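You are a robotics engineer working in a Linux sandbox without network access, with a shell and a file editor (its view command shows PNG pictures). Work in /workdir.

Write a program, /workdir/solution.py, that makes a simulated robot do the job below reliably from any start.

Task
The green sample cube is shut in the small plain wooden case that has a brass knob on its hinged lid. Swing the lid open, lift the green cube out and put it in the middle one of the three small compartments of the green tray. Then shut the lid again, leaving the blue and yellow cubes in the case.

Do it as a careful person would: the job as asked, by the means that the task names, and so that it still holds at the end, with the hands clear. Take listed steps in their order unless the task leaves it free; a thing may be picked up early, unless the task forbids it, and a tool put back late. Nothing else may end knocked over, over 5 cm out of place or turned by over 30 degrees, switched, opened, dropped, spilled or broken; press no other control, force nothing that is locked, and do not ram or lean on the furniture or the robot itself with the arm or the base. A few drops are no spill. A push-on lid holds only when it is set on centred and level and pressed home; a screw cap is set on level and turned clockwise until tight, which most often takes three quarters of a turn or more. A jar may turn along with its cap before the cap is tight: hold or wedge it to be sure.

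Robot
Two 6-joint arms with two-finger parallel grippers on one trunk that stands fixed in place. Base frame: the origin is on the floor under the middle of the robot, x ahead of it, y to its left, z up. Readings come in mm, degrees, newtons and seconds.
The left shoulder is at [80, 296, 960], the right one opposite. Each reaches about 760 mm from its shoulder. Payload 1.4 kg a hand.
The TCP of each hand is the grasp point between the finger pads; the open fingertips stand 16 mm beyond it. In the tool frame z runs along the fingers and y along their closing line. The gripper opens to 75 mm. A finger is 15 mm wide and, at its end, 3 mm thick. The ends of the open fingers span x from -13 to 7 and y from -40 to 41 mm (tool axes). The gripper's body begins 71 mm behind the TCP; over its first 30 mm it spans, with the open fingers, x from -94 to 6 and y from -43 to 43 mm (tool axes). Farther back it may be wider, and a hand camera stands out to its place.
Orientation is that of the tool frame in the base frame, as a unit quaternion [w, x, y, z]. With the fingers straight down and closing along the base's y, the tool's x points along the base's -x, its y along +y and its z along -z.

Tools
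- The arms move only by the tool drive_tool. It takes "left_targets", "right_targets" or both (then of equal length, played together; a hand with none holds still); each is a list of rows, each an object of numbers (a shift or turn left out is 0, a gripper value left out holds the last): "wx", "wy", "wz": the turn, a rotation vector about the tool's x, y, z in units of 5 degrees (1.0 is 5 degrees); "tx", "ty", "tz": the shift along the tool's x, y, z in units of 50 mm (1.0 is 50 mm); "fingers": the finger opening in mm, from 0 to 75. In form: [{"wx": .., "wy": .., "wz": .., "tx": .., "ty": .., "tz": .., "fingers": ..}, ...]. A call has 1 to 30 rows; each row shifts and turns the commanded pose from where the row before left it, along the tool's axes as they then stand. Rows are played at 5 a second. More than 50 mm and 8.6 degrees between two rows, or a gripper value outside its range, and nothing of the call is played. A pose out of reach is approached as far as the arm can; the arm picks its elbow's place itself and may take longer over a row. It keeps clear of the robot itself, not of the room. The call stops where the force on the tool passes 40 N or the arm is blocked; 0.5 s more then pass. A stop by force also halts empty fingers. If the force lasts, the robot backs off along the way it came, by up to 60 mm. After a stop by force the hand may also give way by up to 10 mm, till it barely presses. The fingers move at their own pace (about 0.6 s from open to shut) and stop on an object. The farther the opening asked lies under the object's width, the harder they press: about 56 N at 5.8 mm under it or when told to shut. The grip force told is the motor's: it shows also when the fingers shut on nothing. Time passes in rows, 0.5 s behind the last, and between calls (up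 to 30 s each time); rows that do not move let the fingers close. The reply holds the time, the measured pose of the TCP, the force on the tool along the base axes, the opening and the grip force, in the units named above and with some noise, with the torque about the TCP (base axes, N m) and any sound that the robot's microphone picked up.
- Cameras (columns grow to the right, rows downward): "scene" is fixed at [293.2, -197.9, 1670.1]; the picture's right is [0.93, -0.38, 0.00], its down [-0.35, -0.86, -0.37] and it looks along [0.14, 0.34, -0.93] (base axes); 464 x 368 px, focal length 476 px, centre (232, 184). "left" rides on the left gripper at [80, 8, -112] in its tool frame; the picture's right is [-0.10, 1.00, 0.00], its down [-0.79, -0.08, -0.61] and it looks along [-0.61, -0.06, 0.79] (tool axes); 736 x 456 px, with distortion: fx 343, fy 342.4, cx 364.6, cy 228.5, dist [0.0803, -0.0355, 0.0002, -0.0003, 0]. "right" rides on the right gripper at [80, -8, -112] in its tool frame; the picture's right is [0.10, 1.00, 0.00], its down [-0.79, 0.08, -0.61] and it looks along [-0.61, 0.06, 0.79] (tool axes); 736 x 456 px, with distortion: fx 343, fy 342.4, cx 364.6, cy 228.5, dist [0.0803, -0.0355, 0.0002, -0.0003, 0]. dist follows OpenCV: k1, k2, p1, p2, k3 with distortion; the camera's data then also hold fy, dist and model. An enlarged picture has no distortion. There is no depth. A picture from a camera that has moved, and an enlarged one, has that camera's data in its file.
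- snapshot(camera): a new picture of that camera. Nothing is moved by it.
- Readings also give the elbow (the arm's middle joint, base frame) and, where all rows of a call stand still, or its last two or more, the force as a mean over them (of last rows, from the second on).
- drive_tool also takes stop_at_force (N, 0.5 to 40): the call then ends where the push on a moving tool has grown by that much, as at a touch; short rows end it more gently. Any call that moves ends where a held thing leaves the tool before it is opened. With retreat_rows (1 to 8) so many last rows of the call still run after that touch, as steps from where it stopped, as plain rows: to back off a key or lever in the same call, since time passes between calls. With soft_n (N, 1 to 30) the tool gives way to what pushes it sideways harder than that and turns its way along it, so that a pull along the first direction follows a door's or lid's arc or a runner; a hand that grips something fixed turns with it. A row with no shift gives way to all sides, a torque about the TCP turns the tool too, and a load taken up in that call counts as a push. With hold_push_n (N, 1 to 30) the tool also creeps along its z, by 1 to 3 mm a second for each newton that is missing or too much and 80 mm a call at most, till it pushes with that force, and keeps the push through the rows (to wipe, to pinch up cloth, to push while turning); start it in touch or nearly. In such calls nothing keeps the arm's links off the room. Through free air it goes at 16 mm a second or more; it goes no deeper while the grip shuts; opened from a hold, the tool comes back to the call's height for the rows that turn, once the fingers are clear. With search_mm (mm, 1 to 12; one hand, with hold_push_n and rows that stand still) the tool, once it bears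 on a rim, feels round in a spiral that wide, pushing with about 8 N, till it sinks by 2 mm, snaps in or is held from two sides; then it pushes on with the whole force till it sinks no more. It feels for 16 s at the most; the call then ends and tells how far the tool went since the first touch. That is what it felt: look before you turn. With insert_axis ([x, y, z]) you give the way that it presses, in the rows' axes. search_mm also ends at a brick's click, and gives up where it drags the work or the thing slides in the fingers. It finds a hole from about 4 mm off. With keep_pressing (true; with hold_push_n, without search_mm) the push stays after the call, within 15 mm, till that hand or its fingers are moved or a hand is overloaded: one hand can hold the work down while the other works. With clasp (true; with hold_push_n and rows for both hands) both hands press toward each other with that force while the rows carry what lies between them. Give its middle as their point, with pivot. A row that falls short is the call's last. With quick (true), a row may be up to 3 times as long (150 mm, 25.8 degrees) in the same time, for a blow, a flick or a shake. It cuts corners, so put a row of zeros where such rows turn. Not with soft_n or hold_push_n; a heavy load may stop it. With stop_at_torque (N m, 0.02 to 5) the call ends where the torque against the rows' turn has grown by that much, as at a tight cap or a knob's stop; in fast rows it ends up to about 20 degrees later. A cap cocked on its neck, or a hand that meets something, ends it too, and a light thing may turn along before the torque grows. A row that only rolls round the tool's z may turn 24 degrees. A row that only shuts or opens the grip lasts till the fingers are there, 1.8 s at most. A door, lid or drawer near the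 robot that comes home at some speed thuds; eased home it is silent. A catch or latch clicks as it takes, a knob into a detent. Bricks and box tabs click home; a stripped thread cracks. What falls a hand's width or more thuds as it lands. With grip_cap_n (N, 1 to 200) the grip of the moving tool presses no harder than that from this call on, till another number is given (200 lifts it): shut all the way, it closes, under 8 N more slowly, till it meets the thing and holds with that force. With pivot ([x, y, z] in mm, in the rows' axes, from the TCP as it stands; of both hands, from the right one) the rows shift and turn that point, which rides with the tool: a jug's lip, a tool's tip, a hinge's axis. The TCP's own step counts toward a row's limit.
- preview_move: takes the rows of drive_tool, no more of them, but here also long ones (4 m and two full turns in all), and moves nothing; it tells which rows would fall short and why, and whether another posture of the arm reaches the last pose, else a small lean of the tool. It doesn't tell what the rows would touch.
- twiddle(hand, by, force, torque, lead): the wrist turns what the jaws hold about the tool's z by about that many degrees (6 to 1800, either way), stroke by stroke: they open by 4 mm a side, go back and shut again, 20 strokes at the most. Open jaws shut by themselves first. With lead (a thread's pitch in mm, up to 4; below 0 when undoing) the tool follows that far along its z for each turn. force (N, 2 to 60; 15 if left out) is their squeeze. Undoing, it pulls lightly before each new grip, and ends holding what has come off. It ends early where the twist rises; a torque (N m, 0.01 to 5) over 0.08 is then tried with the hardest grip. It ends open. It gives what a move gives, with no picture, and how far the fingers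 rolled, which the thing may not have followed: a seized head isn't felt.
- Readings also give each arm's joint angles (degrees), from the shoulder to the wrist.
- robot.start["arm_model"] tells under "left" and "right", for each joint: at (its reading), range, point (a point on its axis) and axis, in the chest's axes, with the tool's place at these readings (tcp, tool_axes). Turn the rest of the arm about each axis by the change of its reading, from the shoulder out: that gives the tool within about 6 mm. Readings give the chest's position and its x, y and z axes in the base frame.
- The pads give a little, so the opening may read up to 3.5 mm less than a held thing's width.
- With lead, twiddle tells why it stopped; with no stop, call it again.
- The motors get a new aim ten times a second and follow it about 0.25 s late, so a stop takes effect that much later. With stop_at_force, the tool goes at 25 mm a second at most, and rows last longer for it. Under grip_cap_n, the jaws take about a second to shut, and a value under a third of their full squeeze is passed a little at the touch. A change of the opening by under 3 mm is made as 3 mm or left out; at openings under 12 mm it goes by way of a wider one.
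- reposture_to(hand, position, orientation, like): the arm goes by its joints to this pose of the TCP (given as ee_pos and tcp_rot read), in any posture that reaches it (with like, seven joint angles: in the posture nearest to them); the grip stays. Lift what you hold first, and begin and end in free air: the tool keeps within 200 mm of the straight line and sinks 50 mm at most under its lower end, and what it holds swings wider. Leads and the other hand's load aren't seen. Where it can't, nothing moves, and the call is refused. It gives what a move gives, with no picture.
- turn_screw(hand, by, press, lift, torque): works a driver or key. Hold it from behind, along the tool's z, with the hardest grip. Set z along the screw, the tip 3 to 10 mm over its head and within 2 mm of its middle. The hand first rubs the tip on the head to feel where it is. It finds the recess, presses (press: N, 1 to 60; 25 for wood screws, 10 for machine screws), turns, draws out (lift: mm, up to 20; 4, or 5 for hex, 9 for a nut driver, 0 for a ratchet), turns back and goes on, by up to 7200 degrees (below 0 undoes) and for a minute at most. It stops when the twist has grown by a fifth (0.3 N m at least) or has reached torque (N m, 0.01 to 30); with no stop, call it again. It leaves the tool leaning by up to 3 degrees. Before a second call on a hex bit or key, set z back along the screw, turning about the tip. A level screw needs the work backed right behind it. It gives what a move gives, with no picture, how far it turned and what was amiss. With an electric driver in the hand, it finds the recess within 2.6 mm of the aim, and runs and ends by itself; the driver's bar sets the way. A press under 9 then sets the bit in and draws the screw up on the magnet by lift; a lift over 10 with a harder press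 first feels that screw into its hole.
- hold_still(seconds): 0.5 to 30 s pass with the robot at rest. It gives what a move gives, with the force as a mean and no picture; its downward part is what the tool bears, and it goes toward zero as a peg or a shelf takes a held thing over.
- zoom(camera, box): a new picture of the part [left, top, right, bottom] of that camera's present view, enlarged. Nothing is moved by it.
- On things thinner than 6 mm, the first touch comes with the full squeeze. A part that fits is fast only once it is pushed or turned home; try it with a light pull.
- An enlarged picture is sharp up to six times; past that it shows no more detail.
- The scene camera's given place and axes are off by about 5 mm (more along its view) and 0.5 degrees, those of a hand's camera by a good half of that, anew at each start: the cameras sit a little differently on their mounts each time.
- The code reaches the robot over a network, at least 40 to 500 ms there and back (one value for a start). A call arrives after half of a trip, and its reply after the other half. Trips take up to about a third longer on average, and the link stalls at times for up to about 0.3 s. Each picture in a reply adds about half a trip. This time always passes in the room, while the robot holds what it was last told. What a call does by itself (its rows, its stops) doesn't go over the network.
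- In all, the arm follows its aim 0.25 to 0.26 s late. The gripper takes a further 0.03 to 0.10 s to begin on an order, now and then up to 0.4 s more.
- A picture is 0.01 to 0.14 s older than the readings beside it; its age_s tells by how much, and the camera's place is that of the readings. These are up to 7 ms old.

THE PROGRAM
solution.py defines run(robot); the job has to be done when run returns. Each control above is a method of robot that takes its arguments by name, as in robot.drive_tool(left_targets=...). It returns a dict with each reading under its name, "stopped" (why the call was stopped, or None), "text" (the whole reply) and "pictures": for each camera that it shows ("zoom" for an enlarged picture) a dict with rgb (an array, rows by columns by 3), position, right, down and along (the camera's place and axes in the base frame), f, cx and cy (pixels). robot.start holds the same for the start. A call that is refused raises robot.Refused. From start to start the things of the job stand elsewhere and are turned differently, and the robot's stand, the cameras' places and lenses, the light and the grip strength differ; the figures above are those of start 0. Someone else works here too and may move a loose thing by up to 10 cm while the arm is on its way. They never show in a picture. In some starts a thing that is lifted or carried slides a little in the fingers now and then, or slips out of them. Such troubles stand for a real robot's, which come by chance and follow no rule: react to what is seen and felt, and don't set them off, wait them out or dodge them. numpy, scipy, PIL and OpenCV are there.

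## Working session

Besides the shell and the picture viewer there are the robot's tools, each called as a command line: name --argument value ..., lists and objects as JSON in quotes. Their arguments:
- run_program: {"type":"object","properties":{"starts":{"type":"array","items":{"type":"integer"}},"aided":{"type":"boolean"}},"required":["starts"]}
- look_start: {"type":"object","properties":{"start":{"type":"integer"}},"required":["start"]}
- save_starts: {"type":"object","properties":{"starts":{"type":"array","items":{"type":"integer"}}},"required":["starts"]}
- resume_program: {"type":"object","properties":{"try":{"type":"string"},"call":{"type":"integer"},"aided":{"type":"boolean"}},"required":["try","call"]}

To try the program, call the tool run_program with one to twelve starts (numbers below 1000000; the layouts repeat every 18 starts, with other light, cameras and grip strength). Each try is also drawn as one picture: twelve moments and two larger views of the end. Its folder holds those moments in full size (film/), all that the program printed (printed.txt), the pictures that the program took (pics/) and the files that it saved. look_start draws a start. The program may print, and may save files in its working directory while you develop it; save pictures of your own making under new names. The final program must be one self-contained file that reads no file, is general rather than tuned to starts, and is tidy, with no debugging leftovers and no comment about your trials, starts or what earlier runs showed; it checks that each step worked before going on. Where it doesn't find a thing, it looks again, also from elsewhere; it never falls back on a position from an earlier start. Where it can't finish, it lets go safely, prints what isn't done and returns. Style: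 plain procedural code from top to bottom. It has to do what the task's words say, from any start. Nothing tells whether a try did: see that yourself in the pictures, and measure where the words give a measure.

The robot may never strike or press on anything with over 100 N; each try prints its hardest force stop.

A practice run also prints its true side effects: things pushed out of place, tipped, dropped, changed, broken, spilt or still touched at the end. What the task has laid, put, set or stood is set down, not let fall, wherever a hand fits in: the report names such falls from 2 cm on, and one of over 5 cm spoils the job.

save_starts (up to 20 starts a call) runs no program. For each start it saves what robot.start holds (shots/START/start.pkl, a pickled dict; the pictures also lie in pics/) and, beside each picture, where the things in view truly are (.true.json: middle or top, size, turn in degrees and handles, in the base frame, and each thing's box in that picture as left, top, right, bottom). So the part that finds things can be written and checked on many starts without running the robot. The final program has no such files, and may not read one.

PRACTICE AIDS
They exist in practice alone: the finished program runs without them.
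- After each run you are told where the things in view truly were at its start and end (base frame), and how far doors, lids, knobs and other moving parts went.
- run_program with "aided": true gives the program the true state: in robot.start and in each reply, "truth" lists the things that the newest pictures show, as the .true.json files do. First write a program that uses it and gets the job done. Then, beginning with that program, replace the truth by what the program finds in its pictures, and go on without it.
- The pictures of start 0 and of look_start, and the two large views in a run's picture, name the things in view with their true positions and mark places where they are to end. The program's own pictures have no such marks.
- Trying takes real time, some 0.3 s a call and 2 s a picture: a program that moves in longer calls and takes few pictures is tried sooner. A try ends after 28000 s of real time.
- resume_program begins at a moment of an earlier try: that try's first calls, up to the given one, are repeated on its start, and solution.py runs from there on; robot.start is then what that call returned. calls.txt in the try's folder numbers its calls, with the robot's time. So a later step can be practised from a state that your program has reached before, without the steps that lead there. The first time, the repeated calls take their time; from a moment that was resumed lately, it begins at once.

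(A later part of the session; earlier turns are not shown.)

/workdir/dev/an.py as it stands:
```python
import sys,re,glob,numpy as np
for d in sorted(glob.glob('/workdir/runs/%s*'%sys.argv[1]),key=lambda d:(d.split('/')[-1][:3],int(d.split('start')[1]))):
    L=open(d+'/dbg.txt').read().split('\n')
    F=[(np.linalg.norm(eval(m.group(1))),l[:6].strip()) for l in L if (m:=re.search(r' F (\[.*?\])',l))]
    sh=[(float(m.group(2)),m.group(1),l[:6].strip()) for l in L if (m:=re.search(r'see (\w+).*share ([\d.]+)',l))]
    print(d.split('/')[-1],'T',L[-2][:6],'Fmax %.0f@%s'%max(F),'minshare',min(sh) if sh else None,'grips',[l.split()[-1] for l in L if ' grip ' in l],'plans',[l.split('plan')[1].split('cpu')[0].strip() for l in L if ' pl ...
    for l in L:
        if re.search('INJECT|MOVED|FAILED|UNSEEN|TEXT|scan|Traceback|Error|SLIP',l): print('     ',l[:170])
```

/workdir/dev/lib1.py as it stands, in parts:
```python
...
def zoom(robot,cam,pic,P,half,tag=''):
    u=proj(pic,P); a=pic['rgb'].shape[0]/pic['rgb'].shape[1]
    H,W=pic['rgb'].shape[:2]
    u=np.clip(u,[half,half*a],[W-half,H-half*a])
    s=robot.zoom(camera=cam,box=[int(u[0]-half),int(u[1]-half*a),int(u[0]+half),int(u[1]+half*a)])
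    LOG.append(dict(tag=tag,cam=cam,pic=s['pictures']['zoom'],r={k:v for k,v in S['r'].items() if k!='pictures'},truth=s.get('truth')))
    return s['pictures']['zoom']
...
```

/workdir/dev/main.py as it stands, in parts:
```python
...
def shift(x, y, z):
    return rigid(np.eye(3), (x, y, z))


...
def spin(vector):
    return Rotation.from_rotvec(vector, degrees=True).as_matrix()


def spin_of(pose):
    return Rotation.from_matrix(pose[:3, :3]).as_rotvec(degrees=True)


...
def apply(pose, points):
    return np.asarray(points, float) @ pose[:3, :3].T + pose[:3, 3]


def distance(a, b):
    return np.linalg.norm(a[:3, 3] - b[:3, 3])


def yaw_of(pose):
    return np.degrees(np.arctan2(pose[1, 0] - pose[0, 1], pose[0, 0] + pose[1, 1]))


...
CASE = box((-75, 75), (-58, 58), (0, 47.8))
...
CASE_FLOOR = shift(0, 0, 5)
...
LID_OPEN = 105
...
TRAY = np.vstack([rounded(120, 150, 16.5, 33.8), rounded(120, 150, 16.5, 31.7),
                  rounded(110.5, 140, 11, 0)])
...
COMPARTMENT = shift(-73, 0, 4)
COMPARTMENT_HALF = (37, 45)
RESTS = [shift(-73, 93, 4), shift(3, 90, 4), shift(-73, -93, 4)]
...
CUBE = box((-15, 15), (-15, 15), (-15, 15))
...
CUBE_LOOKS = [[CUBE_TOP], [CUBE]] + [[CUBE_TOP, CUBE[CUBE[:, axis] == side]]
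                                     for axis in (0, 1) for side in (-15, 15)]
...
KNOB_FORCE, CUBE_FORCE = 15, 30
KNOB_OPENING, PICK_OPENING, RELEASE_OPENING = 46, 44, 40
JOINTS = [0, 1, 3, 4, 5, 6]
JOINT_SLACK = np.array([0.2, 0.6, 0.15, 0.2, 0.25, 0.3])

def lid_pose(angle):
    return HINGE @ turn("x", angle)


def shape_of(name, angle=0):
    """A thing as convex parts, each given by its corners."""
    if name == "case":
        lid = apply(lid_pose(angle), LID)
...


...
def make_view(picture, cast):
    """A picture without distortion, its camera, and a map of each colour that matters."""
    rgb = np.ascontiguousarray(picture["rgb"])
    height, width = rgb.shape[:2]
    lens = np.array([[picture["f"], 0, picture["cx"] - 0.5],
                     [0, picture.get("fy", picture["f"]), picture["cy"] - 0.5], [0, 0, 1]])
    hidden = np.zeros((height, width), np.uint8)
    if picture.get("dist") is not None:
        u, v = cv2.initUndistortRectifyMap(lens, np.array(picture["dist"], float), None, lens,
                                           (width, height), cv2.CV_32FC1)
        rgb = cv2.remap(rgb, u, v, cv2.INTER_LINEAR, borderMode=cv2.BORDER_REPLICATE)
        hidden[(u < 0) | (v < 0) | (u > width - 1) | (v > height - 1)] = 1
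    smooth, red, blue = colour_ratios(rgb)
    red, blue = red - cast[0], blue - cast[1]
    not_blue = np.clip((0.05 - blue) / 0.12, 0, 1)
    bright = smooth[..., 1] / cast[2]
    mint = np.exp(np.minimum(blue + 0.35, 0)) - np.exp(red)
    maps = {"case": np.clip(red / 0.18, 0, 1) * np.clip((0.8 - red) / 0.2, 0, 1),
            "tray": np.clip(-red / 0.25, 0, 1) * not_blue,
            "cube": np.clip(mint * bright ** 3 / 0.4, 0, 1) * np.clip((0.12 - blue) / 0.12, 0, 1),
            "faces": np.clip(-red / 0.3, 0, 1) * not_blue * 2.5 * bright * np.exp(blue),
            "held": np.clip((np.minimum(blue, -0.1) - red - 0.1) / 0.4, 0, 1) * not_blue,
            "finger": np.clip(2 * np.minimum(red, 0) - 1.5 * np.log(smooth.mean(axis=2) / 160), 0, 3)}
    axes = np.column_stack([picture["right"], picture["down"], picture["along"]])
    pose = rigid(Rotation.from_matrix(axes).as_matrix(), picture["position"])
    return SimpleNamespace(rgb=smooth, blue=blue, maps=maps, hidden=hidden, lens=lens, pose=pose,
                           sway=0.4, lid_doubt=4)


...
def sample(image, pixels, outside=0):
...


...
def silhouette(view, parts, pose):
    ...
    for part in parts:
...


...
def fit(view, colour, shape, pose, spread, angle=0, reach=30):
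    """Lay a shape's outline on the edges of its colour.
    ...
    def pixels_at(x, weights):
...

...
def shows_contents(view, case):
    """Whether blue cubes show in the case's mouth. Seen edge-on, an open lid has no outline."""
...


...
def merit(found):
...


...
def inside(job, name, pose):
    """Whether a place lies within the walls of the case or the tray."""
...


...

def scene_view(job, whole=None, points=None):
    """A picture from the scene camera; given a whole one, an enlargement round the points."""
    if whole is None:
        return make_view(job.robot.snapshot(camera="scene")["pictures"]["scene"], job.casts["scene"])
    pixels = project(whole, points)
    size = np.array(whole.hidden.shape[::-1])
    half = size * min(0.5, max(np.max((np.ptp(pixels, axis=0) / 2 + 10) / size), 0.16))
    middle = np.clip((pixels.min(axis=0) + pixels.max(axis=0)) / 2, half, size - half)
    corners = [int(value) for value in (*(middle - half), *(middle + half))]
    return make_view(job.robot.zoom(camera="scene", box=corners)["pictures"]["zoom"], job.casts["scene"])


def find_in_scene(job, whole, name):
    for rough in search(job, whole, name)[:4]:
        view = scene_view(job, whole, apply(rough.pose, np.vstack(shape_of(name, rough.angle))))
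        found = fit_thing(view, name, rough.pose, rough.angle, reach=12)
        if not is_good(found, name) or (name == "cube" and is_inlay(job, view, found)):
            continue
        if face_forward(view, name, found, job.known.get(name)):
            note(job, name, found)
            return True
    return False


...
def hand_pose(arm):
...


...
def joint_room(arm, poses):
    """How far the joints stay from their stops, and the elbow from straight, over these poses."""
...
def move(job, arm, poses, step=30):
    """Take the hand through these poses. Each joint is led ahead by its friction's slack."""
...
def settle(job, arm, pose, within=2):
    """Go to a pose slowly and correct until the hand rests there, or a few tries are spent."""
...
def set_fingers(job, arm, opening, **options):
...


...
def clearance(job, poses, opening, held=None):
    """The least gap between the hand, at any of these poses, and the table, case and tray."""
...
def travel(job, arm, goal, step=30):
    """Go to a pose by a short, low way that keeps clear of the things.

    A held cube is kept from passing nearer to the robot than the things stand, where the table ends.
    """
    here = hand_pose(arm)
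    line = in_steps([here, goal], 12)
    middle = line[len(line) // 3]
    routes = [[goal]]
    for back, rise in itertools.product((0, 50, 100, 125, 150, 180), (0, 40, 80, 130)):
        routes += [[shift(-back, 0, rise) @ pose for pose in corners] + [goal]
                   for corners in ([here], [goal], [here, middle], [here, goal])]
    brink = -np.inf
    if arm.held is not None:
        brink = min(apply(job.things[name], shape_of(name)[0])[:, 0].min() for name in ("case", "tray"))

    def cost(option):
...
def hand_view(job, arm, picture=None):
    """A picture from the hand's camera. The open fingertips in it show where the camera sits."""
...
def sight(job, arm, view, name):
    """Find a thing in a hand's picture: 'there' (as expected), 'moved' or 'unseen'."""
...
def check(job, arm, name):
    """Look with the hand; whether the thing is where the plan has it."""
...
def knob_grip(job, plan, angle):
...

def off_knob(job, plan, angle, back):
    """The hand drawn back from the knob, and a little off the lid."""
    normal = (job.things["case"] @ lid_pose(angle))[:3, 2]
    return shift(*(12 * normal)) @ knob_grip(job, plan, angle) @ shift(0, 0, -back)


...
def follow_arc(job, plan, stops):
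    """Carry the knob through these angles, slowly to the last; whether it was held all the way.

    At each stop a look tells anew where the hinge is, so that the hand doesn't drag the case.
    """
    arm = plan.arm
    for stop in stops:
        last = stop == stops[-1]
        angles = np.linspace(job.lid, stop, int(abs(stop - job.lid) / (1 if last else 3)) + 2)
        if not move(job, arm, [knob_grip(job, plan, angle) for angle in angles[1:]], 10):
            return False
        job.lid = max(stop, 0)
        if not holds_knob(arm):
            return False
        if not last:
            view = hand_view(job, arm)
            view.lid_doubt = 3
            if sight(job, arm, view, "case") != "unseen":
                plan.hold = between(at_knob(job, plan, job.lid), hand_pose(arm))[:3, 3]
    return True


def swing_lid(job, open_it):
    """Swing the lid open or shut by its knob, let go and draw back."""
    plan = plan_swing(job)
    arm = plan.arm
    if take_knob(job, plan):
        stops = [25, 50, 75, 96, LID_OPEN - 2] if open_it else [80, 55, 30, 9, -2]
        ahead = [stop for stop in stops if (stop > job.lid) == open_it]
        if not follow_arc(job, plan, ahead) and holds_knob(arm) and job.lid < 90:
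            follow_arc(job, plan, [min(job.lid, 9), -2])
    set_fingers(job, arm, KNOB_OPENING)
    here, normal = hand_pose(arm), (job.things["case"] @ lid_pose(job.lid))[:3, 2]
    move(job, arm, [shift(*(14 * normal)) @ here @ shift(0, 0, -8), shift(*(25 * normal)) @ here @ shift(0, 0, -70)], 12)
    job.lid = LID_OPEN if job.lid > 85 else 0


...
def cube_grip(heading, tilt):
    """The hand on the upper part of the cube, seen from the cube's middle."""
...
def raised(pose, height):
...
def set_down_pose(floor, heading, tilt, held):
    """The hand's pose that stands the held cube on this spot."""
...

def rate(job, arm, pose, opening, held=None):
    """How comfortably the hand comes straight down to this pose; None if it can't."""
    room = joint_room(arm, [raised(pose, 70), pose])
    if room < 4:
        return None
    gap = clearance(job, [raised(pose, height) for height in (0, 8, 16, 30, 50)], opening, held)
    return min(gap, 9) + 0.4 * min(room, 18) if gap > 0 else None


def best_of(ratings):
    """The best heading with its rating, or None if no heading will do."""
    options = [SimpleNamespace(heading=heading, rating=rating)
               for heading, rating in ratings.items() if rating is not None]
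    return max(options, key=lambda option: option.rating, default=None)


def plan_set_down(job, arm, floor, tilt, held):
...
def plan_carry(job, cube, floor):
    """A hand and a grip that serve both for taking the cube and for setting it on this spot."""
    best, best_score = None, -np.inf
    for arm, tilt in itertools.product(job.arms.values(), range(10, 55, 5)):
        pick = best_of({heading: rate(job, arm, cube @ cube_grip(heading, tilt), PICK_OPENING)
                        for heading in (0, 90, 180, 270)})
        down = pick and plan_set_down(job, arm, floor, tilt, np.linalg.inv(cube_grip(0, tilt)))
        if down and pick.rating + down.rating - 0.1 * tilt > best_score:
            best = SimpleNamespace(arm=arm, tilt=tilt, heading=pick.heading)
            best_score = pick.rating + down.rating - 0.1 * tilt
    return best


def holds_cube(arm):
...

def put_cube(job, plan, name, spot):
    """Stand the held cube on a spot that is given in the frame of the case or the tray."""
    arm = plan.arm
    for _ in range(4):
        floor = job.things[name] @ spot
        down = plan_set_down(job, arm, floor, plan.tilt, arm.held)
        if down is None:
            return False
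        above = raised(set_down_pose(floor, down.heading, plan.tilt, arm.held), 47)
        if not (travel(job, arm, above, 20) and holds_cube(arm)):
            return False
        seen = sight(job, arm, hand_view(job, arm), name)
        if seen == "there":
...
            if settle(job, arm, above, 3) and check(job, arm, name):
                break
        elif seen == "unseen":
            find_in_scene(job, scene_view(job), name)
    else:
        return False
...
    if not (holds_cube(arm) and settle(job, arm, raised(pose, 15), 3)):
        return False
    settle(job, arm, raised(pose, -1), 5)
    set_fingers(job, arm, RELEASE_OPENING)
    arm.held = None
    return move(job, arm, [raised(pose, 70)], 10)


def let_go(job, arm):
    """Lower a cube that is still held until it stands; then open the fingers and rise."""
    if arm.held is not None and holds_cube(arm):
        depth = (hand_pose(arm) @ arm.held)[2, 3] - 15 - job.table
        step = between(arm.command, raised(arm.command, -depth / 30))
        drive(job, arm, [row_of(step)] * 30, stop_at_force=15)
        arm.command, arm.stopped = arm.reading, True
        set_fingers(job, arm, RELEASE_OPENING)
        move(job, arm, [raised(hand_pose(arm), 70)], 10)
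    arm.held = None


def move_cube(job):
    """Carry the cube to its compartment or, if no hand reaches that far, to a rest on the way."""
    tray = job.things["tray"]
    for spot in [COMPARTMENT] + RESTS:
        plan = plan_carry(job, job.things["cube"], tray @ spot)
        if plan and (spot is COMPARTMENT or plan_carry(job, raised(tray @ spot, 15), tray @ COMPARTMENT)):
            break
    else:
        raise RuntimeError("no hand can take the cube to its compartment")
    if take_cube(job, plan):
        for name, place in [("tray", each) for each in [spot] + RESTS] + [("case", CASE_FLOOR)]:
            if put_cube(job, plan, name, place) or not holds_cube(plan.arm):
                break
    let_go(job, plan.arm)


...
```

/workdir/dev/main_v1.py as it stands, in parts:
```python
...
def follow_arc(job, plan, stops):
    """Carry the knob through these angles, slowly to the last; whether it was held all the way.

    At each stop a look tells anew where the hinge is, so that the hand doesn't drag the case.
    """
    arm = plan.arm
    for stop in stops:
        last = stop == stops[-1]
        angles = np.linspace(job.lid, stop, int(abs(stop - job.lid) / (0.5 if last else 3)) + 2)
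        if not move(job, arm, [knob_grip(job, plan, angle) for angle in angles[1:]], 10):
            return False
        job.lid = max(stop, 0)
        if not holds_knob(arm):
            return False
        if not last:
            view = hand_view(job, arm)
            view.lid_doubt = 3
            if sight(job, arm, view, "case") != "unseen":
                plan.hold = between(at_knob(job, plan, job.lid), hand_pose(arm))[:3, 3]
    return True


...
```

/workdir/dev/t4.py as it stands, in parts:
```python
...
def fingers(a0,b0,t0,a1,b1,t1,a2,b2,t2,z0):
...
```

```bash
cd /workdir/dev; python - <<'EOF'
p='main.py'; s=open(p).read()
def rep(a,b,n=1):
    global s
    assert s.count(a)==n,(s.count(a),a)
    s=s.replace(a,b)
rep('''(1 if last else 3)''','''(0.5 if last else 3)''')
rep('''    here, normal = hand_pose(arm), (job.things["case"] @ lid_pose(job.lid))[:3, 2]
    move(job, arm, [shift(*(14 * normal)) @ here @ shift(0, 0, -8), shift(*(25 * normal)) @ here @ shift(0, 0, -70)], 12)
''','''    here = hand_pose(arm)
    if distance(here, knob_grip(job, plan, job.lid)) < 60:
        move(job, arm, [off_lid(job, here, job.lid, 14, 8), off_lid(job, here, job.lid, 25, 70)], 12)
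''')
rep('''def off_knob(job, plan, angle, back):
    """The hand drawn back from the knob, and a little off the lid."""
    normal = (job.things["case"] @ lid_pose(angle))[:3, 2]
    return shift(*(12 * normal)) @ knob_grip(job, plan, angle) @ shift(0, 0, -back)
''','''def off_lid(job, pose, angle, away, back):
    """A pose of the hand, taken away from the lid's face and drawn back along the fingers."""
    normal = (job.things["case"] @ lid_pose(angle))[:3, 2]
    return shift(*(away * normal)) @ pose @ shift(0, 0, -back)


def off_knob(job, plan, angle, back):
    return off_lid(job, knob_grip(job, plan, angle), angle, 12, back)
''')
rep('COMPARTMENT_HALF = (37, 45)','COMPARTMENT_HALF = (35, 43)')
open(p,'w').write(s)
EOF
awk 'length>100{print FILENAME":"FNR": "$0}' main.py
```

```text
main.py:189:             "finger": np.clip(2 * np.minimum(red, 0) - 1.5 * np.log(smooth.mean(axis=2) / 160), 0, 3)}
main.py:285:         slopes = np.column_stack([((pixels_at(x + 0.01 * unit, weights) - pixels) * normals).sum(axis=1)
main.py:309:         fits = [fit(view, "faces", lambda _: look, pose, [doubt, doubt, 2, 0.7, 0.7, 15, 1], 0, reach)
main.py:379:         fits.sort(key=lambda f: merit(f) - 0.2 * (f.angle > 20 and not shows_contents(view, f.pose)))
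main.py:392:         return np.median(sample(view.blue, lid)) - np.percentile(sample(view.blue, pixels), 15) - 0.12
main.py:429:     ring = silhouette(view, [CUBE * (1.7, 1.7, 1)], found.pose) > silhouette(view, [CUBE * 1.2], found.pose)
main.py:456:         return make_view(job.robot.snapshot(camera="scene")["pictures"]["scene"], job.casts["scene"])
main.py:462:     return make_view(job.robot.zoom(camera="scene", box=corners)["pictures"]["zoom"], job.casts["scene"])
main.py:516:     for axis, point, rotation in zip(arm.axes, arm.points, spin(arm.axes * (angles - arm.zero)[:, None])):
main.py:521:     return pose, np.vstack([np.radians(np.cross(axes, pose[:3, 3] - points).T), 3 * np.transpose(axes)])
main.py:528:         error = np.append(reading[:3, 3] - pose[:3, 3], 3 * spin_of(reading[:3, :3] @ pose[:3, :3].T))
main.py:631:         beyond = np.abs(apply(np.linalg.inv(pose), centres) - corners.mean(axis=0)) - np.ptp(corners, axis=0) / 2
main.py:640:     A held cube is kept from passing nearer to the robot than the things stand, where the table ends.
main.py:651:         brink = min(apply(job.things[name], shape_of(name)[0])[:, 0].min() for name in ("case", "tray"))
main.py:849:     for arm, heading, tilt in itertools.product(job.arms.values(), range(-180, 180, 15), range(60, 85, 6)):
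main.py:853:         poses = [off_knob(job, plan, 0, 110)] + [knob_grip(job, plan, a) for a in (0, 35, 70, LID_OPEN)]
main.py:918:         move(job, arm, [off_lid(job, here, job.lid, 14, 8), off_lid(job, here, job.lid, 25, 70)], 12)
main.py:959:     return best_of({heading: rate(job, arm, set_down_pose(floor, heading, tilt, held), RELEASE_OPENING)
main.py:1015:             above = raised(set_down_pose(job.things[name] @ spot, down.heading, plan.tilt, arm.held), 40)
main.py:1048:         if plan and (spot is COMPARTMENT or plan_carry(job, raised(tray @ spot, 15), tray @ COMPARTMENT)):
```

```bash
cd /workdir/dev; python - <<'EOF'
p='main.py'; s=open(p).read()
def rep(a,b,n=1):
    global s
    assert s.count(a)==n,(s.count(a),a)
    s=s.replace(a,b)
rep('''    maps = {"case"''','''    dark = -1.5 * np.log(smooth.mean(axis=2) / 160)
    maps = {"case"''')
rep('''np.clip(2 * np.minimum(red, 0) - 1.5 * np.log(smooth.mean(axis=2) / 160), 0, 3)}''','''np.clip(dark + 2 * np.minimum(red, 0), 0, 3)}''')
rep('''        slopes = np.column_stack([((pixels_at(x + 0.01 * unit, weights) - pixels) * normals).sum(axis=1)
                                  for unit in np.eye(7)]) / 0.01
''','''        nudged = np.array([pixels_at(x + 0.01 * unit, weights) for unit in np.eye(7)])
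        slopes = ((nudged - pixels) * normals).sum(axis=2).T / 0.01
''')
rep('''        fits = [fit(view, "faces", lambda _: look, pose, [doubt, doubt, 2, 0.7, 0.7, 15, 1], 0, reach)
                for look in CUBE_LOOKS]
''','''        spread = [doubt, doubt, 2, 0.7, 0.7, 15, 1]
        fits = [fit(view, "faces", lambda _: look, pose, spread, 0, reach) for look in CUBE_LOOKS]
''')
rep('''        fits.sort(key=lambda f: merit(f) - 0.2 * (f.angle > 20 and not shows_contents(view, f.pose)))
''','''        fits.sort(key=lambda found: merit(found)
                  - 0.2 * (found.angle > 20 and not shows_contents(view, found.pose)))
''')
rep('''        return np.median(sample(view.blue, lid)) - np.percentile(sample(view.blue, pixels), 15) - 0.12
''','''        brass = np.percentile(sample(view.blue, pixels), 15)
        return np.median(sample(view.blue, lid)) - brass - 0.12
''')
rep('''    ring = silhouette(view, [CUBE * (1.7, 1.7, 1)], found.pose) > silhouette(view, [CUBE * 1.2], found.pose)
    return not inside(job, "case", found.pose) and (view.maps["case"][ring] > 0.5).mean() > 0.4
''','''    outer, inner = (silhouette(view, [CUBE * scale], found.pose) for scale in ((1.7, 1.7, 1), 1.2))
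    wood = view.maps["case"][outer > inner] > 0.5
    return not inside(job, "case", found.pose) and wood.sum() > 0.4 * wood.size
''')
rep('''def scene_view(job, whole=None, points=None):
    """A picture from the scene camera; given a whole one, an enlargement round the points."""
    if whole is None:
        return make_view(job.robot.snapshot(camera="scene")["pictures"]["scene"], job.casts["scene"])
''','''def scene_view(job):
    return make_view(job.robot.snapshot(camera="scene")["pictures"]["scene"], job.casts["scene"])


def enlarged_view(job, whole, points):
    """An enlargement of the scene camera's whole view round these points."""
''')
rep('''    return make_view(job.robot.zoom(camera="scene", box=corners)["pictures"]["zoom"], job.casts["scene"])
''','''    reply = job.robot.zoom(camera="scene", box=corners)
    return make_view(reply["pictures"]["zoom"], job.casts["scene"])
''')
rep('''view = scene_view(job, whole, apply(''','''view = enlarged_view(job, whole, apply(''')
rep('''    for axis, point, rotation in zip(arm.axes, arm.points, spin(arm.axes * (angles - arm.zero)[:, None])):
''','''    rotations = spin(arm.axes * (angles - arm.zero)[:, None])
    for axis, point, rotation in zip(arm.axes, arm.points, rotations):
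''')
rep('''    return pose, np.vstack([np.radians(np.cross(axes, pose[:3, 3] - points).T), 3 * np.transpose(axes)])
''','''    shifts = np.radians(np.cross(axes, pose[:3, 3] - points))
    return pose, np.vstack([shifts.T, 3 * np.transpose(axes)])
''')
rep('''        error = np.append(reading[:3, 3] - pose[:3, 3], 3 * spin_of(reading[:3, :3] @ pose[:3, :3].T))
''','''        error = np.append(reading[:3, 3] - pose[:3, 3], 3 * spin_of(reading @ np.linalg.inv(pose)))
''')
rep('''        beyond = np.abs(apply(np.linalg.inv(pose), centres) - corners.mean(axis=0)) - np.ptp(corners, axis=0) / 2
''','''        places = apply(np.linalg.inv(pose), centres) - corners.mean(axis=0)
        beyond = np.abs(places) - np.ptp(corners, axis=0) / 2
''')
rep('''    A held cube is kept from passing nearer to the robot than the things stand, where the table ends.
''','''    A held cube is kept over the table: no nearer to the robot than the case and the tray stand.
''')
rep('''        brink = min(apply(job.things[name], shape_of(name)[0])[:, 0].min() for name in ("case", "tray"))
''','''        brink = min(*apply(job.things["case"], CASE)[:, 0], *apply(job.things["tray"], TRAY)[:, 0])
''')
rep('''    for arm, heading, tilt in itertools.product(job.arms.values(), range(-180, 180, 15), range(60, 85, 6)):
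''','''    headings, tilts = range(-180, 180, 15), range(60, 85, 6)
    for arm, heading, tilt in itertools.product(job.arms.values(), headings, tilts):
''')
rep('''        poses = [off_knob(job, plan, 0, 110)] + [knob_grip(job, plan, a) for a in (0, 35, 70, LID_OPEN)]
        room = joint_room(arm, poses + [off_knob(job, plan, LID_OPEN, 110)])
''','''        arc = [knob_grip(job, plan, angle) for angle in (0, 35, 70, LID_OPEN)]
        first, last = (off_knob(job, plan, angle, 110) for angle in (0, LID_OPEN))
        room = joint_room(arm, [first] + arc + [last])
''')
rep('''        move(job, arm, [off_lid(job, here, job.lid, 14, 8), off_lid(job, here, job.lid, 25, 70)], 12)
''','''        way = [off_lid(job, here, job.lid, away, back) for away, back in ((14, 8), (25, 70))]
        move(job, arm, way, 12)
''')
rep('''    return best_of({heading: rate(job, arm, set_down_pose(floor, heading, tilt, held), RELEASE_OPENING)
                    for heading in np.arange(-90, 91, 10) - yaw_of(floor)})
''','''    poses = {heading: set_down_pose(floor, heading, tilt, held)
             for heading in np.arange(-90, 91, 10) - yaw_of(floor)}
    return best_of(job, arm, poses, RELEASE_OPENING)
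''')
rep('''def best_of(ratings):
    """The best heading with its rating, or None if no heading will do."""
    options = [SimpleNamespace(heading=heading, rating=rating)
               for heading, rating in ratings.items() if rating is not None]
    return max(options, key=lambda option: option.rating, default=None)
''','''def best_of(job, arm, poses, opening):
    """Of a pose for each heading, the one that the hand comes straight down to most comfortably."""
    options = []
    for heading, pose in poses.items():
        room = joint_room(arm, [raised(pose, 70), pose])
        gap = clearance(job, [raised(pose, height) for height in (0, 8, 16, 30, 50)], opening)
        if room >= 4 and gap > 0:
            rating = min(gap, 9) + 0.4 * min(room, 18)
            options.append(SimpleNamespace(heading=heading, rating=rating))
    return max(options, key=lambda option: option.rating, default=None)
''')
a=s.index('def rate('); b=s.index('def best_of('); s=s[:a]+s[b:]
rep('''        pick = best_of({heading: rate(job, arm, cube @ cube_grip(heading, tilt), PICK_OPENING)
                        for heading in (0, 90, 180, 270)})
''','''        poses = {heading: cube @ cube_grip(heading, tilt) for heading in (0, 90, 180, 270)}
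        pick = best_of(job, arm, poses, PICK_OPENING)
''')
a=s.index('def put_cube('); b=s.index('def let_go(')
s=s[:a]+'''def put_cube(job, plan, name, spot):
    """Stand the held cube on a spot that is given in the frame of the case or the tray."""
    def above(height):
        pose = set_down_pose(job.things[name] @ spot, down.heading, plan.tilt, arm.held)
        return raised(pose, height)

    arm = plan.arm
    for _ in range(4):
        down = plan_set_down(job, arm, job.things[name] @ spot, plan.tilt, arm.held)
        if not (down and travel(job, arm, above(PASSING_HEIGHT[name]), 20) and holds_cube(arm)):
            return False
        seen = sight(job, arm, hand_view(job, arm), name)
        if seen == "unseen":
            find_in_scene(job, scene_view(job), name)
        elif seen == "there" and settle(job, arm, above(PASSING_HEIGHT[name] - 7), 3):
            if check(job, arm, name):
                break
    else:
        return False
    if not (holds_cube(arm) and settle(job, arm, above(15), 3)):
        return False
    settle(job, arm, above(-1), 5)
    set_fingers(job, arm, RELEASE_OPENING)
    clear, arm.held = above(70), None
    return move(job, arm, [clear], 10)


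'''+s[b:]
rep('''KNOB_OPENING, PICK_OPENING, RELEASE_OPENING = 46, 44, 40
''','''KNOB_OPENING, PICK_OPENING, RELEASE_OPENING = 46, 44, 40
PASSING_HEIGHT = {"tray": 47, "case": 60}
''')
rep('''        if plan and (spot is COMPARTMENT or plan_carry(job, raised(tray @ spot, 15), tray @ COMPARTMENT)):
''','''        if plan and (spot is COMPARTMENT or plan_carry(job, raised(tray @ spot, 15), goal)):
''')
rep('''    tray = job.things["tray"]
    for spot''','''    tray = job.things["tray"]
    goal = tray @ COMPARTMENT
    for spot''')
rep('''        for name, place in [("tray", each) for each in [spot] + RESTS] + [("case", CASE_FLOOR)]:
''','''        places = [("tray", each) for each in [spot] + RESTS]
        if job.lid > 85:
            places.append(("case", CASE_FLOOR))
        for name, place in places:
''')
open(p,'w').write(s)
EOF
awk 'length>100{print FILENAME":"FNR": "$0}' main.py; sed -n '/^# -* the cube/,$p' main.py; cd ..; (cat dev/main.py dev/harness.py; echo "_SALT=3; _KINDS=['drop','drop','tray','tray','back']"; cat dev/faults.py) > solution.py
```

```text
# ---------------------------------------------------------------- the cube


def cube_grip(heading, tilt):
    """The hand on the upper part of the cube, seen from the cube's middle."""
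    return turn("z", heading) @ shift(-4, 0, 7) @ pointing(0, tilt)


def raised(pose, height):
    return shift(0, 0, height) @ pose


def set_down_pose(floor, heading, tilt, held):
    """The hand's pose that stands the held cube on this spot."""
    facing = pointing(yaw_of(floor) + heading, tilt)
    corners = apply(facing @ held, CUBE)
    foot = [*corners.mean(axis=0)[:2], corners[:, 2].min()]
    return shift(*(floor[:3, 3] - foot)) @ facing


def best_of(job, arm, poses, opening):
    """Of a pose for each heading, the one that the hand comes straight down to most comfortably."""
    options = []
    for heading, pose in poses.items():
        room = joint_room(arm, [raised(pose, 70), pose])
        gap = clearance(job, [raised(pose, height) for height in (0, 8, 16, 30, 50)], opening)
        if room >= 4 and gap > 0:
            rating = min(gap, 9) + 0.4 * min(room, 18)
            options.append(SimpleNamespace(heading=heading, rating=rating))
    return max(options, key=lambda option: option.rating, default=None)


def plan_set_down(job, arm, floor, tilt, held):
    poses = {heading: set_down_pose(floor, heading, tilt, held)
             for heading in np.arange(-90, 91, 10) - yaw_of(floor)}
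    return best_of(job, arm, poses, RELEASE_OPENING)


def plan_carry(job, cube, floor):
    """A hand and a grip that serve both for taking the cube and for setting it on this spot."""
    best, best_score = None, -np.inf
    for arm, tilt in itertools.product(job.arms.values(), range(10, 55, 5)):
        poses = {heading: cube @ cube_grip(heading, tilt) for heading in (0, 90, 180, 270)}
        pick = best_of(job, arm, poses, PICK_OPENING)
        down = pick and plan_set_down(job, arm, floor, tilt, np.linalg.inv(cube_grip(0, tilt)))
        if down and pick.rating + down.rating - 0.1 * tilt > best_score:
            best = SimpleNamespace(arm=arm, tilt=tilt, heading=pick.heading)
            best_score = pick.rating + down.rating - 0.1 * tilt
    return best


def holds_cube(arm):
    return 24 < arm.opening < 36


def take_cube(job, plan):
    arm, grip = plan.arm, cube_grip(plan.heading, plan.tilt)
    set_fingers(job, arm, 75)
    far = raised(job.things["cube"] @ grip, 45) @ shift(0, 0, -80)
    if not (travel(job, arm, far) and check(job, arm, "cube")):
        return False
    set_fingers(job, arm, PICK_OPENING)
    near = raised(job.things["cube"] @ grip, 50)
    if not (travel(job, arm, near, 15) and check(job, arm, "cube")):
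        return False
    pose = job.things["cube"] @ grip
    if settle(job, arm, raised(pose, 28), 3) and settle(job, arm, pose, 2.5):
        set_fingers(job, arm, 0, grip_cap_n=CUBE_FORCE)
    if holds_cube(arm):
        arm.held = between(hand_pose(arm), job.things["cube"] @ turn("z", plan.heading))
        arm.held[1, 3] = 0
    else:
        set_fingers(job, arm, PICK_OPENING)
    move(job, arm, [raised(pose, 62)], 10)
    return arm.held is not None and holds_cube(arm)


def put_cube(job, plan, name, spot):
    """Stand the held cube on a spot that is given in the frame of the case or the tray."""
    def above(height):
        pose = set_down_pose(job.things[name] @ spot, down.heading, plan.tilt, arm.held)
        return raised(pose, height)

    arm = plan.arm
    for _ in range(4):
        down = plan_set_down(job, arm, job.things[name] @ spot, plan.tilt, arm.held)
        if not (down and travel(job, arm, above(PASSING_HEIGHT[name]), 20) and holds_cube(arm)):
            return False
        seen = sight(job, arm, hand_view(job, arm), name)
        if seen == "unseen":
            find_in_scene(job, scene_view(job), name)
        elif seen == "there" and settle(job, arm, above(PASSING_HEIGHT[name] - 7), 3):
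            if check(job, arm, name):
                break
    else:
        return False
    if not (holds_cube(arm) and settle(job, arm, above(15), 3)):
        return False
    settle(job, arm, above(-1), 5)
    set_fingers(job, arm, RELEASE_OPENING)
    clear, arm.held = above(70), None
    return move(job, arm, [clear], 10)


def let_go(job, arm):
    """Lower a cube that is still held until it stands; then open the fingers and rise."""
    if arm.held is not None and holds_cube(arm):
        depth = (hand_pose(arm) @ arm.held)[2, 3] - 15 - job.table
        step = between(arm.command, raised(arm.command, -depth / 30))
        drive(job, arm, [row_of(step)] * 30, stop_at_force=15)
        arm.command, arm.stopped = arm.reading, True
        set_fingers(job, arm, RELEASE_OPENING)
        move(job, arm, [raised(hand_pose(arm), 70)], 10)
    arm.held = None


def move_cube(job):
    """Carry the cube to its compartment or, if no hand reaches that far, to a rest on the way."""
    tray = job.things["tray"]
    goal = tray @ COMPARTMENT
    for spot in [COMPARTMENT] + RESTS:
        plan = plan_carry(job, job.things["cube"], tray @ spot)
        if plan and (spot is COMPARTMENT or plan_carry(job, raised(tray @ spot, 15), goal)):
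            break
    else:
        raise RuntimeError("no hand can take the cube to its compartment")
    if take_cube(job, plan):
        places = [("tray", each) for each in [spot] + RESTS]
        if job.lid > 85:
            places.append(("case", CASE_FLOOR))
        for name, place in places:
            if put_cube(job, plan, name, place) or not holds_cube(plan.arm):
                break
    let_go(job, plan.arm)


def cube_is_placed(job):
    if "cube" not in job.things:
        return False
    x, y, z = between(job.things["tray"] @ COMPARTMENT, job.things["cube"])[:3, 3]
    return abs(x) < COMPARTMENT_HALF[0] - 10 and abs(y) < COMPARTMENT_HALF[1] - 10 and z < 28


# ---------------------------------------------------------------- the job


def work(job):
    """Take the step that the scene calls for, again and again, until the job is seen done."""
    for _ in range(15):
        survey(job)
        seen, is_open = "cube" in job.things, job.lid > 85
        if cube_is_placed(job) and job.lid < 6:
            return
        if cube_is_placed(job):
            swing_lid(job, open_it=False)
        elif seen and (is_open or not inside(job, "case", job.things["cube"])):
            move_cube(job)
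        elif not is_open:
            swing_lid(job, open_it=True)
        else:
            swing_lid(job, open_it=False)
            raise RuntimeError("the green cube was not found")
    raise RuntimeError("a step failed too often")


def give_up(job, trouble):
    for arm in job.arms.values():
        let_go(job, arm)
        set_fingers(job, arm, max(arm.opening, KNOB_OPENING))
        park(job, arm)
    print("Stopped: %s." % trouble)
    if not cube_is_placed(job):
        print("Not done: the green cube was not seen in the tray's middle small compartment.")
    if job.lid >= 6:
        print("Not done: the lid is not shut.")


def run(robot):
    start = robot.start
    job = SimpleNamespace(robot=robot, things={}, known={}, table=None, lid=0, arms={}, casts={})
    for camera, picture in start["pictures"].items():
        job.casts[camera] = colour_cast(picture)
    for side in ("left", "right"):
        job.arms[side] = make_arm(start, side)
        hand_view(job, job.arms[side], start["pictures"][side])
    try:
        work(job)
        print("Done: the green cube is in its compartment and the lid is shut.")
    except (RuntimeError, robot.Refused) as trouble:
        give_up(job, trouble)
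```

run_program --starts '[108,12,13,14,15,16,17,100]' --aided true

```text
start 108: the program ran to its end; ended at 170 s after 108 calls; force stops 0; side effects: none; picture: runs/017_start108/film.png
truly, at the start (base frame, mm): cube case lid middle [540.0, 171.0, 802.0], turned to -0.0 degrees (shut 0.0, open 105.0); tray's small middle compartment top [437.0, -150.0, 754.0], turned -90.0 degrees; compartment tray middle [510.0, -150.0, 767.0], turned -90.0 degrees; cube case middle [540.0, 170.0, 774.0], turned 180.0 degrees
truly, at the end (base frame, mm): cube case lid middle [538.0, 168.0, 802.0], turned to -0.0 degrees (shut 0.0, open 105.0); cube middle [439.0, -154.0, 769.0], turned 141.0 degrees; tray's small middle compartment top [437.0, -150.0, 754.0], turned -90.0 degrees; cube middle [490.0, 189.0, 770.0], turned -89.0 degrees; cube middle [624.0, -458.0, 765.0], turned -88.0 degrees; cube middle [624.0, -419.0, 765.0], turned -90.0 degrees; cube middle [626.0, -497.0, 765.0], turned -87.0 degrees; cube middle [626.0, -381.0, 765.0], turned -96.0 degrees
truly, parts that move: cube case lid turns from 0 (shut) to 105 (open) degrees: -0 at the start, -0 to 105 on the way, -0 at the end; read key slides from 0 (shut) to 2 (open) mm: -0 at the start, -0 to -0 on the way, -0 at the end; turntable key slides from 0 (shut) to 2 (open) mm: -0 at the start, -0 to -0 on the way, -0 at the end
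FAULT tray 0.27 1
Done: the green cube is in its compartment and the lid is shut.

start 12: the program ran to its end; ended at 174 s after 84 calls; force stops 0; side effects: none; picture: runs/017_start12/film.png
truly, at the start (base frame, mm): cube case lid middle [540.0, 121.0, 802.0], turned to -0.0 degrees (shut 0.0, open 105.0); tray's small middle compartment top [437.0, -200.0, 754.0], turned -90.0 degrees; compartment tray middle [510.0, -200.0, 767.0], turned -90.0 degrees; cube case middle [540.0, 120.0, 774.0], turned 180.0 degrees
truly, at the end (base frame, mm): cube case lid middle [536.0, 125.0, 802.0], turned to -0.0 degrees (shut 0.0, open 105.0); cube middle [439.0, -198.0, 769.0], turned -90.0 degrees; tray's small middle compartment top [437.0, -200.0, 754.0], turned -90.0 degrees; compartment tray middle [510.0, -200.0, 767.0], turned -90.0 degrees; cube middle [624.0, -469.0, 765.0], turned -90.0 degrees; cube middle [626.0, -431.0, 765.0], turned -96.0 degrees; cube middle [623.0, -508.0, 765.0], turned -88.0 degrees; cube middle [626.0, -547.0, 765.0], turned -87.0 degrees
truly, parts that move: cube case lid turns from 0 (shut) to 105 (open) degrees: -0 at the start, -0 to 105 on the way, -0 at the end; read key slides from 0 (shut) to 2 (open) mm: -0 at the start, -0 to -0 on the way, -0 at the end; turntable key slides from 0 (shut) to 2 (open) mm: -0 at the start, -0 to -0 on the way, -0 at the end
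FAULT tray 0.42 1
Done: the green cube is in its compartment and the lid is shut.

start 13: the program ran to its end; ended at 165 s after 86 calls; force stops 0; side effects: none; picture: runs/017_start13/film.png
truly, at the start (base frame, mm): cube case lid middle [540.0, 121.0, 802.0], turned to -0.0 degrees (shut 0.0, open 105.0); tray's small middle compartment top [437.0, -200.0, 754.0], turned -90.0 degrees; cube case middle [540.0, 120.0, 774.0], turned 180.0 degrees; compartment tray middle [510.0, -200.0, 767.0], turned -90.0 degrees
truly, at the end (base frame, mm): cube case lid middle [538.0, 122.0, 802.0], turned to -0.0 degrees (shut 0.0, open 105.0); cube middle [440.0, -198.0, 769.0], turned -90.0 degrees; tray's small middle compartment top [437.0, -200.0, 754.0], turned -90.0 degrees; compartment tray middle [510.0, -200.0, 767.0], turned -90.0 degrees; cube middle [624.0, -469.0, 765.0], turned -90.0 degrees; cube middle [626.0, -431.0, 765.0], turned -96.0 degrees; cube middle [623.0, -508.0, 765.0], turned -88.0 degrees; cube middle [626.0, -547.0, 765.0], turned -87.0 degrees
truly, parts that move: cube case lid turns from 0 (shut) to 105 (open) degrees: -0 at the start, -0 to 105 on the way, -0 at the end; read key slides from 0 (shut) to 2 (open) mm: -0 at the start, -0 to -0 on the way, -0 at the end; turntable key slides from 0 (shut) to 2 (open) mm: -0 at the start, -0 to -0 on the way, -0 at the end
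FAULT tray 0.4 1
Done: the green cube is in its compartment and the lid is shut.

start 14: the program ran to its end; ended at 182 s after 111 calls; force stops 0; side effects: none; picture: runs/017_start14/film.png
truly, at the start (base frame, mm): cube case lid middle [540.0, 121.0, 802.0], turned to -0.0 degrees (shut 0.0, open 105.0); tray's small middle compartment top [437.0, -200.0, 754.0], turned -90.0 degrees; compartment tray middle [510.0, -200.0, 767.0], turned -90.0 degrees; cube case middle [540.0, 120.0, 774.0], turned 180.0 degrees
truly, at the end (base frame, mm): cube case lid middle [536.0, 121.0, 802.0], turned to -0.0 degrees (shut 0.0, open 105.0); cube middle [441.0, -200.0, 769.0], turned -90.0 degrees; tray's small middle compartment top [437.0, -200.0, 754.0], turned -90.0 degrees; cube middle [624.0, -469.0, 765.0], turned -90.0 degrees; cube middle [623.0, -508.0, 765.0], turned -88.0 degrees; cube middle [626.0, -431.0, 765.0], turned -96.0 degrees; compartment tray middle [510.0, -200.0, 767.0], turned -90.0 degrees; cube middle [626.0, -547.0, 765.0], turned -87.0 degrees
truly, parts that move: cube case lid turns from 0 (shut) to 105 (open) degrees: -0 at the start, -0 to 105 on the way, -0 at the end; read key slides from 0 (shut) to 2 (open) mm: -0 at the start, -0 to -0 on the way, -0 at the end; turntable key slides from 0 (shut) to 2 (open) mm: -0 at the start, -0 to -0 on the way, -0 at the end
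FAULT back 0.16 0
Done: the green cube is in its compartment and the lid is shut.

start 15: the program ran to its end; ended at 185 s after 99 calls; force stops 0; side effects: none; picture: runs/017_start15/film.png
truly, at the start (base frame, mm): cube case lid middle [540.0, 121.0, 802.0], turned to -0.0 degrees (shut 0.0, open 105.0); tray's small middle compartment top [437.0, -200.0, 754.0], turned -90.0 degrees; cube case middle [540.0, 120.0, 774.0], turned 180.0 degrees; compartment tray middle [510.0, -200.0, 767.0], turned -90.0 degrees
truly, at the end (base frame, mm): cube case lid middle [535.0, 119.0, 802.0], turned to -0.0 degrees (shut 0.0, open 105.0); cube middle [440.0, -202.0, 769.0], turned -120.0 degrees; tray's small middle compartment top [437.0, -200.0, 754.0], turned -90.0 degrees; cube middle [624.0, -469.0, 765.0], turned -90.0 degrees; cube middle [623.0, -508.0, 765.0], turned -88.0 degrees; cube middle [626.0, -431.0, 765.0], turned -96.0 degrees; cube middle [626.0, -547.0, 765.0], turned -87.0 degrees; compartment tray middle [510.0, -200.0, 767.0], turned -90.0 degrees
truly, parts that move: cube case lid turns from 0 (shut) to 105 (open) degrees: -0 at the start, -0 to 105 on the way, -0 at the end; read key slides from 0 (shut) to 2 (open) mm: -0 at the start, -0 to -0 on the way, -0 at the end; turntable key slides from 0 (shut) to 2 (open) mm: -0 at the start, -0 to -0 on the way, -0 at the end
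FAULT drop 0.33 1
Done: the green cube is in its compartment and the lid is shut.

start 16: the program ran to its end; ended at 167 s after 107 calls; force stops 0; side effects: none; picture: runs/017_start16/film.png
truly, at the start (base frame, mm): cube case lid middle [540.0, 121.0, 802.0], turned to -0.0 degrees (shut 0.0, open 105.0); tray's small middle compartment top [437.0, -200.0, 754.0], turned -90.0 degrees; compartment tray middle [510.0, -200.0, 767.0], turned -90.0 degrees; cube case middle [540.0, 120.0, 774.0], turned 180.0 degrees
truly, at the end (base frame, mm): cube case lid middle [536.0, 120.0, 802.0], turned to -0.0 degrees (shut 0.0, open 105.0); cube middle [442.0, -199.0, 769.0], turned -91.0 degrees; tray's small middle compartment top [437.0, -200.0, 754.0], turned -90.0 degrees; cube middle [624.0, -469.0, 765.0], turned -90.0 degrees; cube middle [623.0, -508.0, 765.0], turned -88.0 degrees; cube middle [626.0, -431.0, 765.0], turned -96.0 degrees; compartment tray middle [510.0, -200.0, 767.0], turned -90.0 degrees; cube middle [626.0, -547.0, 765.0], turned -87.0 degrees
truly, parts that move: cube case lid turns from 0 (shut) to 105 (open) degrees: -0 at the start, -0 to 105 on the way, -0 at the end; read key slides from 0 (shut) to 2 (open) mm: -0 at the start, -0 to -0 on the way, -0 at the end; turntable key slides from 0 (shut) to 2 (open) mm: -0 at the start, -0 to -0 on the way, -0 at the end
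FAULT back 0.77 0
Done: the green cube is in its compartment and the lid is shut.

start 17: the program ran to its end; ended at 126 s after 83 calls; force stops 0; side effects: none; picture: runs/017_start17/film.png
truly, at the start (base frame, mm): cube case lid middle [540.0, 121.0, 802.0], turned to -0.0 degrees (shut 0.0, open 105.0); tray's small middle compartment top [437.0, -200.0, 754.0], turned -90.0 degrees; compartment tray middle [510.0, -200.0, 767.0], turned -90.0 degrees; cube case middle [540.0, 120.0, 774.0], turned 180.0 degrees
truly, at the end (base frame, mm): cube case lid middle [537.0, 120.0, 802.0], turned to -0.0 degrees (shut 0.0, open 105.0); cube middle [435.0, -199.0, 769.0], turned -91.0 degrees; tray's small middle compartment top [437.0, -200.0, 754.0], turned -90.0 degrees; compartment tray middle [510.0, -200.0, 767.0], turned -90.0 degrees; cube middle [624.0, -469.0, 765.0], turned -90.0 degrees; cube middle [626.0, -431.0, 765.0], turned -96.0 degrees; cube middle [623.0, -508.0, 765.0], turned -88.0 degrees
truly, parts that move: cube case lid turns from 0 (shut) to 105 (open) degrees: -0 at the start, -0 to 105 on the way, -0 at the end; read key slides from 0 (shut) to 2 (open) mm: -0 at the start, -0 to -0 on the way, -0 at the end; turntable key slides from 0 (shut) to 2 (open) mm: -0 at the start, -0 to -0 on the way, -0 at the end
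FAULT tray 0.61 0
Done: the green cube is in its compartment and the lid is shut.

start 100: the program ran to its end; ended at 87 s after 52 calls; force stops 0; side effects: spare green cube was dropped, not set down; cube was let fall 8 cm into its place; picture: runs/017_start100/film.png
truly, at the start (base frame, mm): cube case lid middle [540.0, 121.0, 802.0], turned to -0.0 degrees (shut 0.0, open 105.0); tray's small middle compartment top [437.0, -200.0, 754.0], turned -90.0 degrees; cube case middle [540.0, 120.0, 774.0], turned 180.0 degrees; compartment tray middle [510.0, -200.0, 767.0], turned -90.0 degrees
truly, at the end (base frame, mm): cube case lid middle [535.0, 40.0, 856.0], turned to 105.0 degrees (shut 0.0, open 105.0); cube middle [428.0, -133.0, 769.0], turned -91.0 degrees; tray's small middle compartment top [437.0, -200.0, 754.0], turned -90.0 degrees; cube middle [624.0, -469.0, 765.0], turned -90.0 degrees; cube middle [623.0, -508.0, 765.0], turned -88.0 degrees; cube middle [626.0, -431.0, 765.0], turned -96.0 degrees; cube middle [626.0, -547.0, 765.0], turned -87.0 degrees; compartment tray middle [510.0, -200.0, 767.0], turned -90.0 degrees
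truly, parts that move: cube case lid turns from 0 (shut) to 105 (open) degrees: -0 at the start, -0 to 105 on the way, 105 at the end; read key slides from 0 (shut) to 2 (open) mm: -0 at the start, -0 to -0 on the way, -0 at the end; turntable key slides from 0 (shut) to 2 (open) mm: -0 at the start, -0 to -0 on the way, -0 at the end
FAULT drop 0.85 0
Stopped: no hand can take the cube to its compartment.
Not done: the green cube was not seen in the tray's middle small compartment.
Not done: the lid is not shut.
```

```bash
cd /workdir; python dev/an.py 017 | cut -c1-150 | head -80
```

```text
017_start12 T  168.9 Fmax 14@77.3 minshare (0.91, 'case', '72.3') grips ['17.1', '29.3', '17.1'] plans ['left -30 78', "('right', 50)", 'left -30 78']
        57.2  INJECT tray [-34.2 -40.8   0. ]
        95.4   see tray MOVED [ 508.4 -211.3  746.8] yaw 0.2 lid 0.0 n 185 share 0.92 twist [ 3.5  3.  -1.9] offset [ -2.9  -9.5 -12.3] img 12 ('held'
017_start13 T  160.9 Fmax 16@71.3 minshare (0.9, 'case', '71.3') grips ['17.1', '29.3', '17.4'] plans ['left -30 78', "('right', 50)", 'left -30 78']
        53.7  INJECT tray [ 38.7 -83.9   0. ]
        90.7   see tray MOVED [ 511.7 -216.   751.7] yaw 0.3 lid 0.0 n 140 share 1.00 twist [-0.7  3.6  3. ] offset [  9.1 -14.5  -5. ] img 12 ('held'
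       154.1    TEXT None ['heard: thud']
017_start14 T  179.9 Fmax 16@101.0 minshare (0.9, 'case', '96.3') grips ['17.0', '29.2', '29.4', '17.2'] plans ['left -30 78', "('right', 50)", "('rig
017_start15 T  182.4 Fmax 13@104.7 minshare (0.83, 'case', '109.3') grips ['17.0', '29.2', '29.2', '17.0'] plans ['left -30 78', "('left', 35)", "('ri
        78.8   INJECT drop [415.7 103.1 842.2] 104.8421072197557
        87.8  put_cube FAILED
017_start16 T  164.7 Fmax 15@59.7 minshare (0.87, 'case', '97.7') grips ['17.2', '29.4', '29.3', '17.2'] plans ['left -30 78', "('right', 50)", "('rig
       158.5    TEXT None ['heard: thud']
017_start17 T  124.1 Fmax 11@53.4 minshare (0.84, 'case', '56.6') grips ['17.0', '29.2', '17.0'] plans ['left -30 78', "('right', 50)", 'left -30 78']
        42.7  INJECT tray [ 40.1 -13.6   0. ]
        69.8   see tray MOVED [ 519.  -206.9  747.8] yaw 0.1 lid 0.0 n 136 share 0.99 twist [-1.4  1.4  2. ] offset [ 8.2 -9.1 -7.5] img 12 ('held', a
017_start100 T   79.2 Fmax 14@54.9 minshare (0.86, 'case', '58.5') grips ['17.2', '29.2'] plans ['left -30 78', "('right', 50)", 'None', 'None', 'None
        70.9   INJECT drop [ 428.1 -133.9  860.3] 105.0
        76.5  put_cube FAILED
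017_start108 T  167.5 Fmax 10@99.1 minshare (0.81, 'tray', '112.6') grips ['17.2', '29.4', '29.4', '17.2'] plans ['left -30 72', "('left', 25)", "('ri
        44.6  INJECT tray [-72.8   0.8   0. ]
        71.9   see tray MOVED [ 490.2 -160.6  736.4] yaw -0.5 lid 0.0 n 79 share 0.98 twist [-0.3  1.2  0.5] offset [-17.4   6.1 -20.7] img 12 ('held'
        71.9  put_cube FAILED
```

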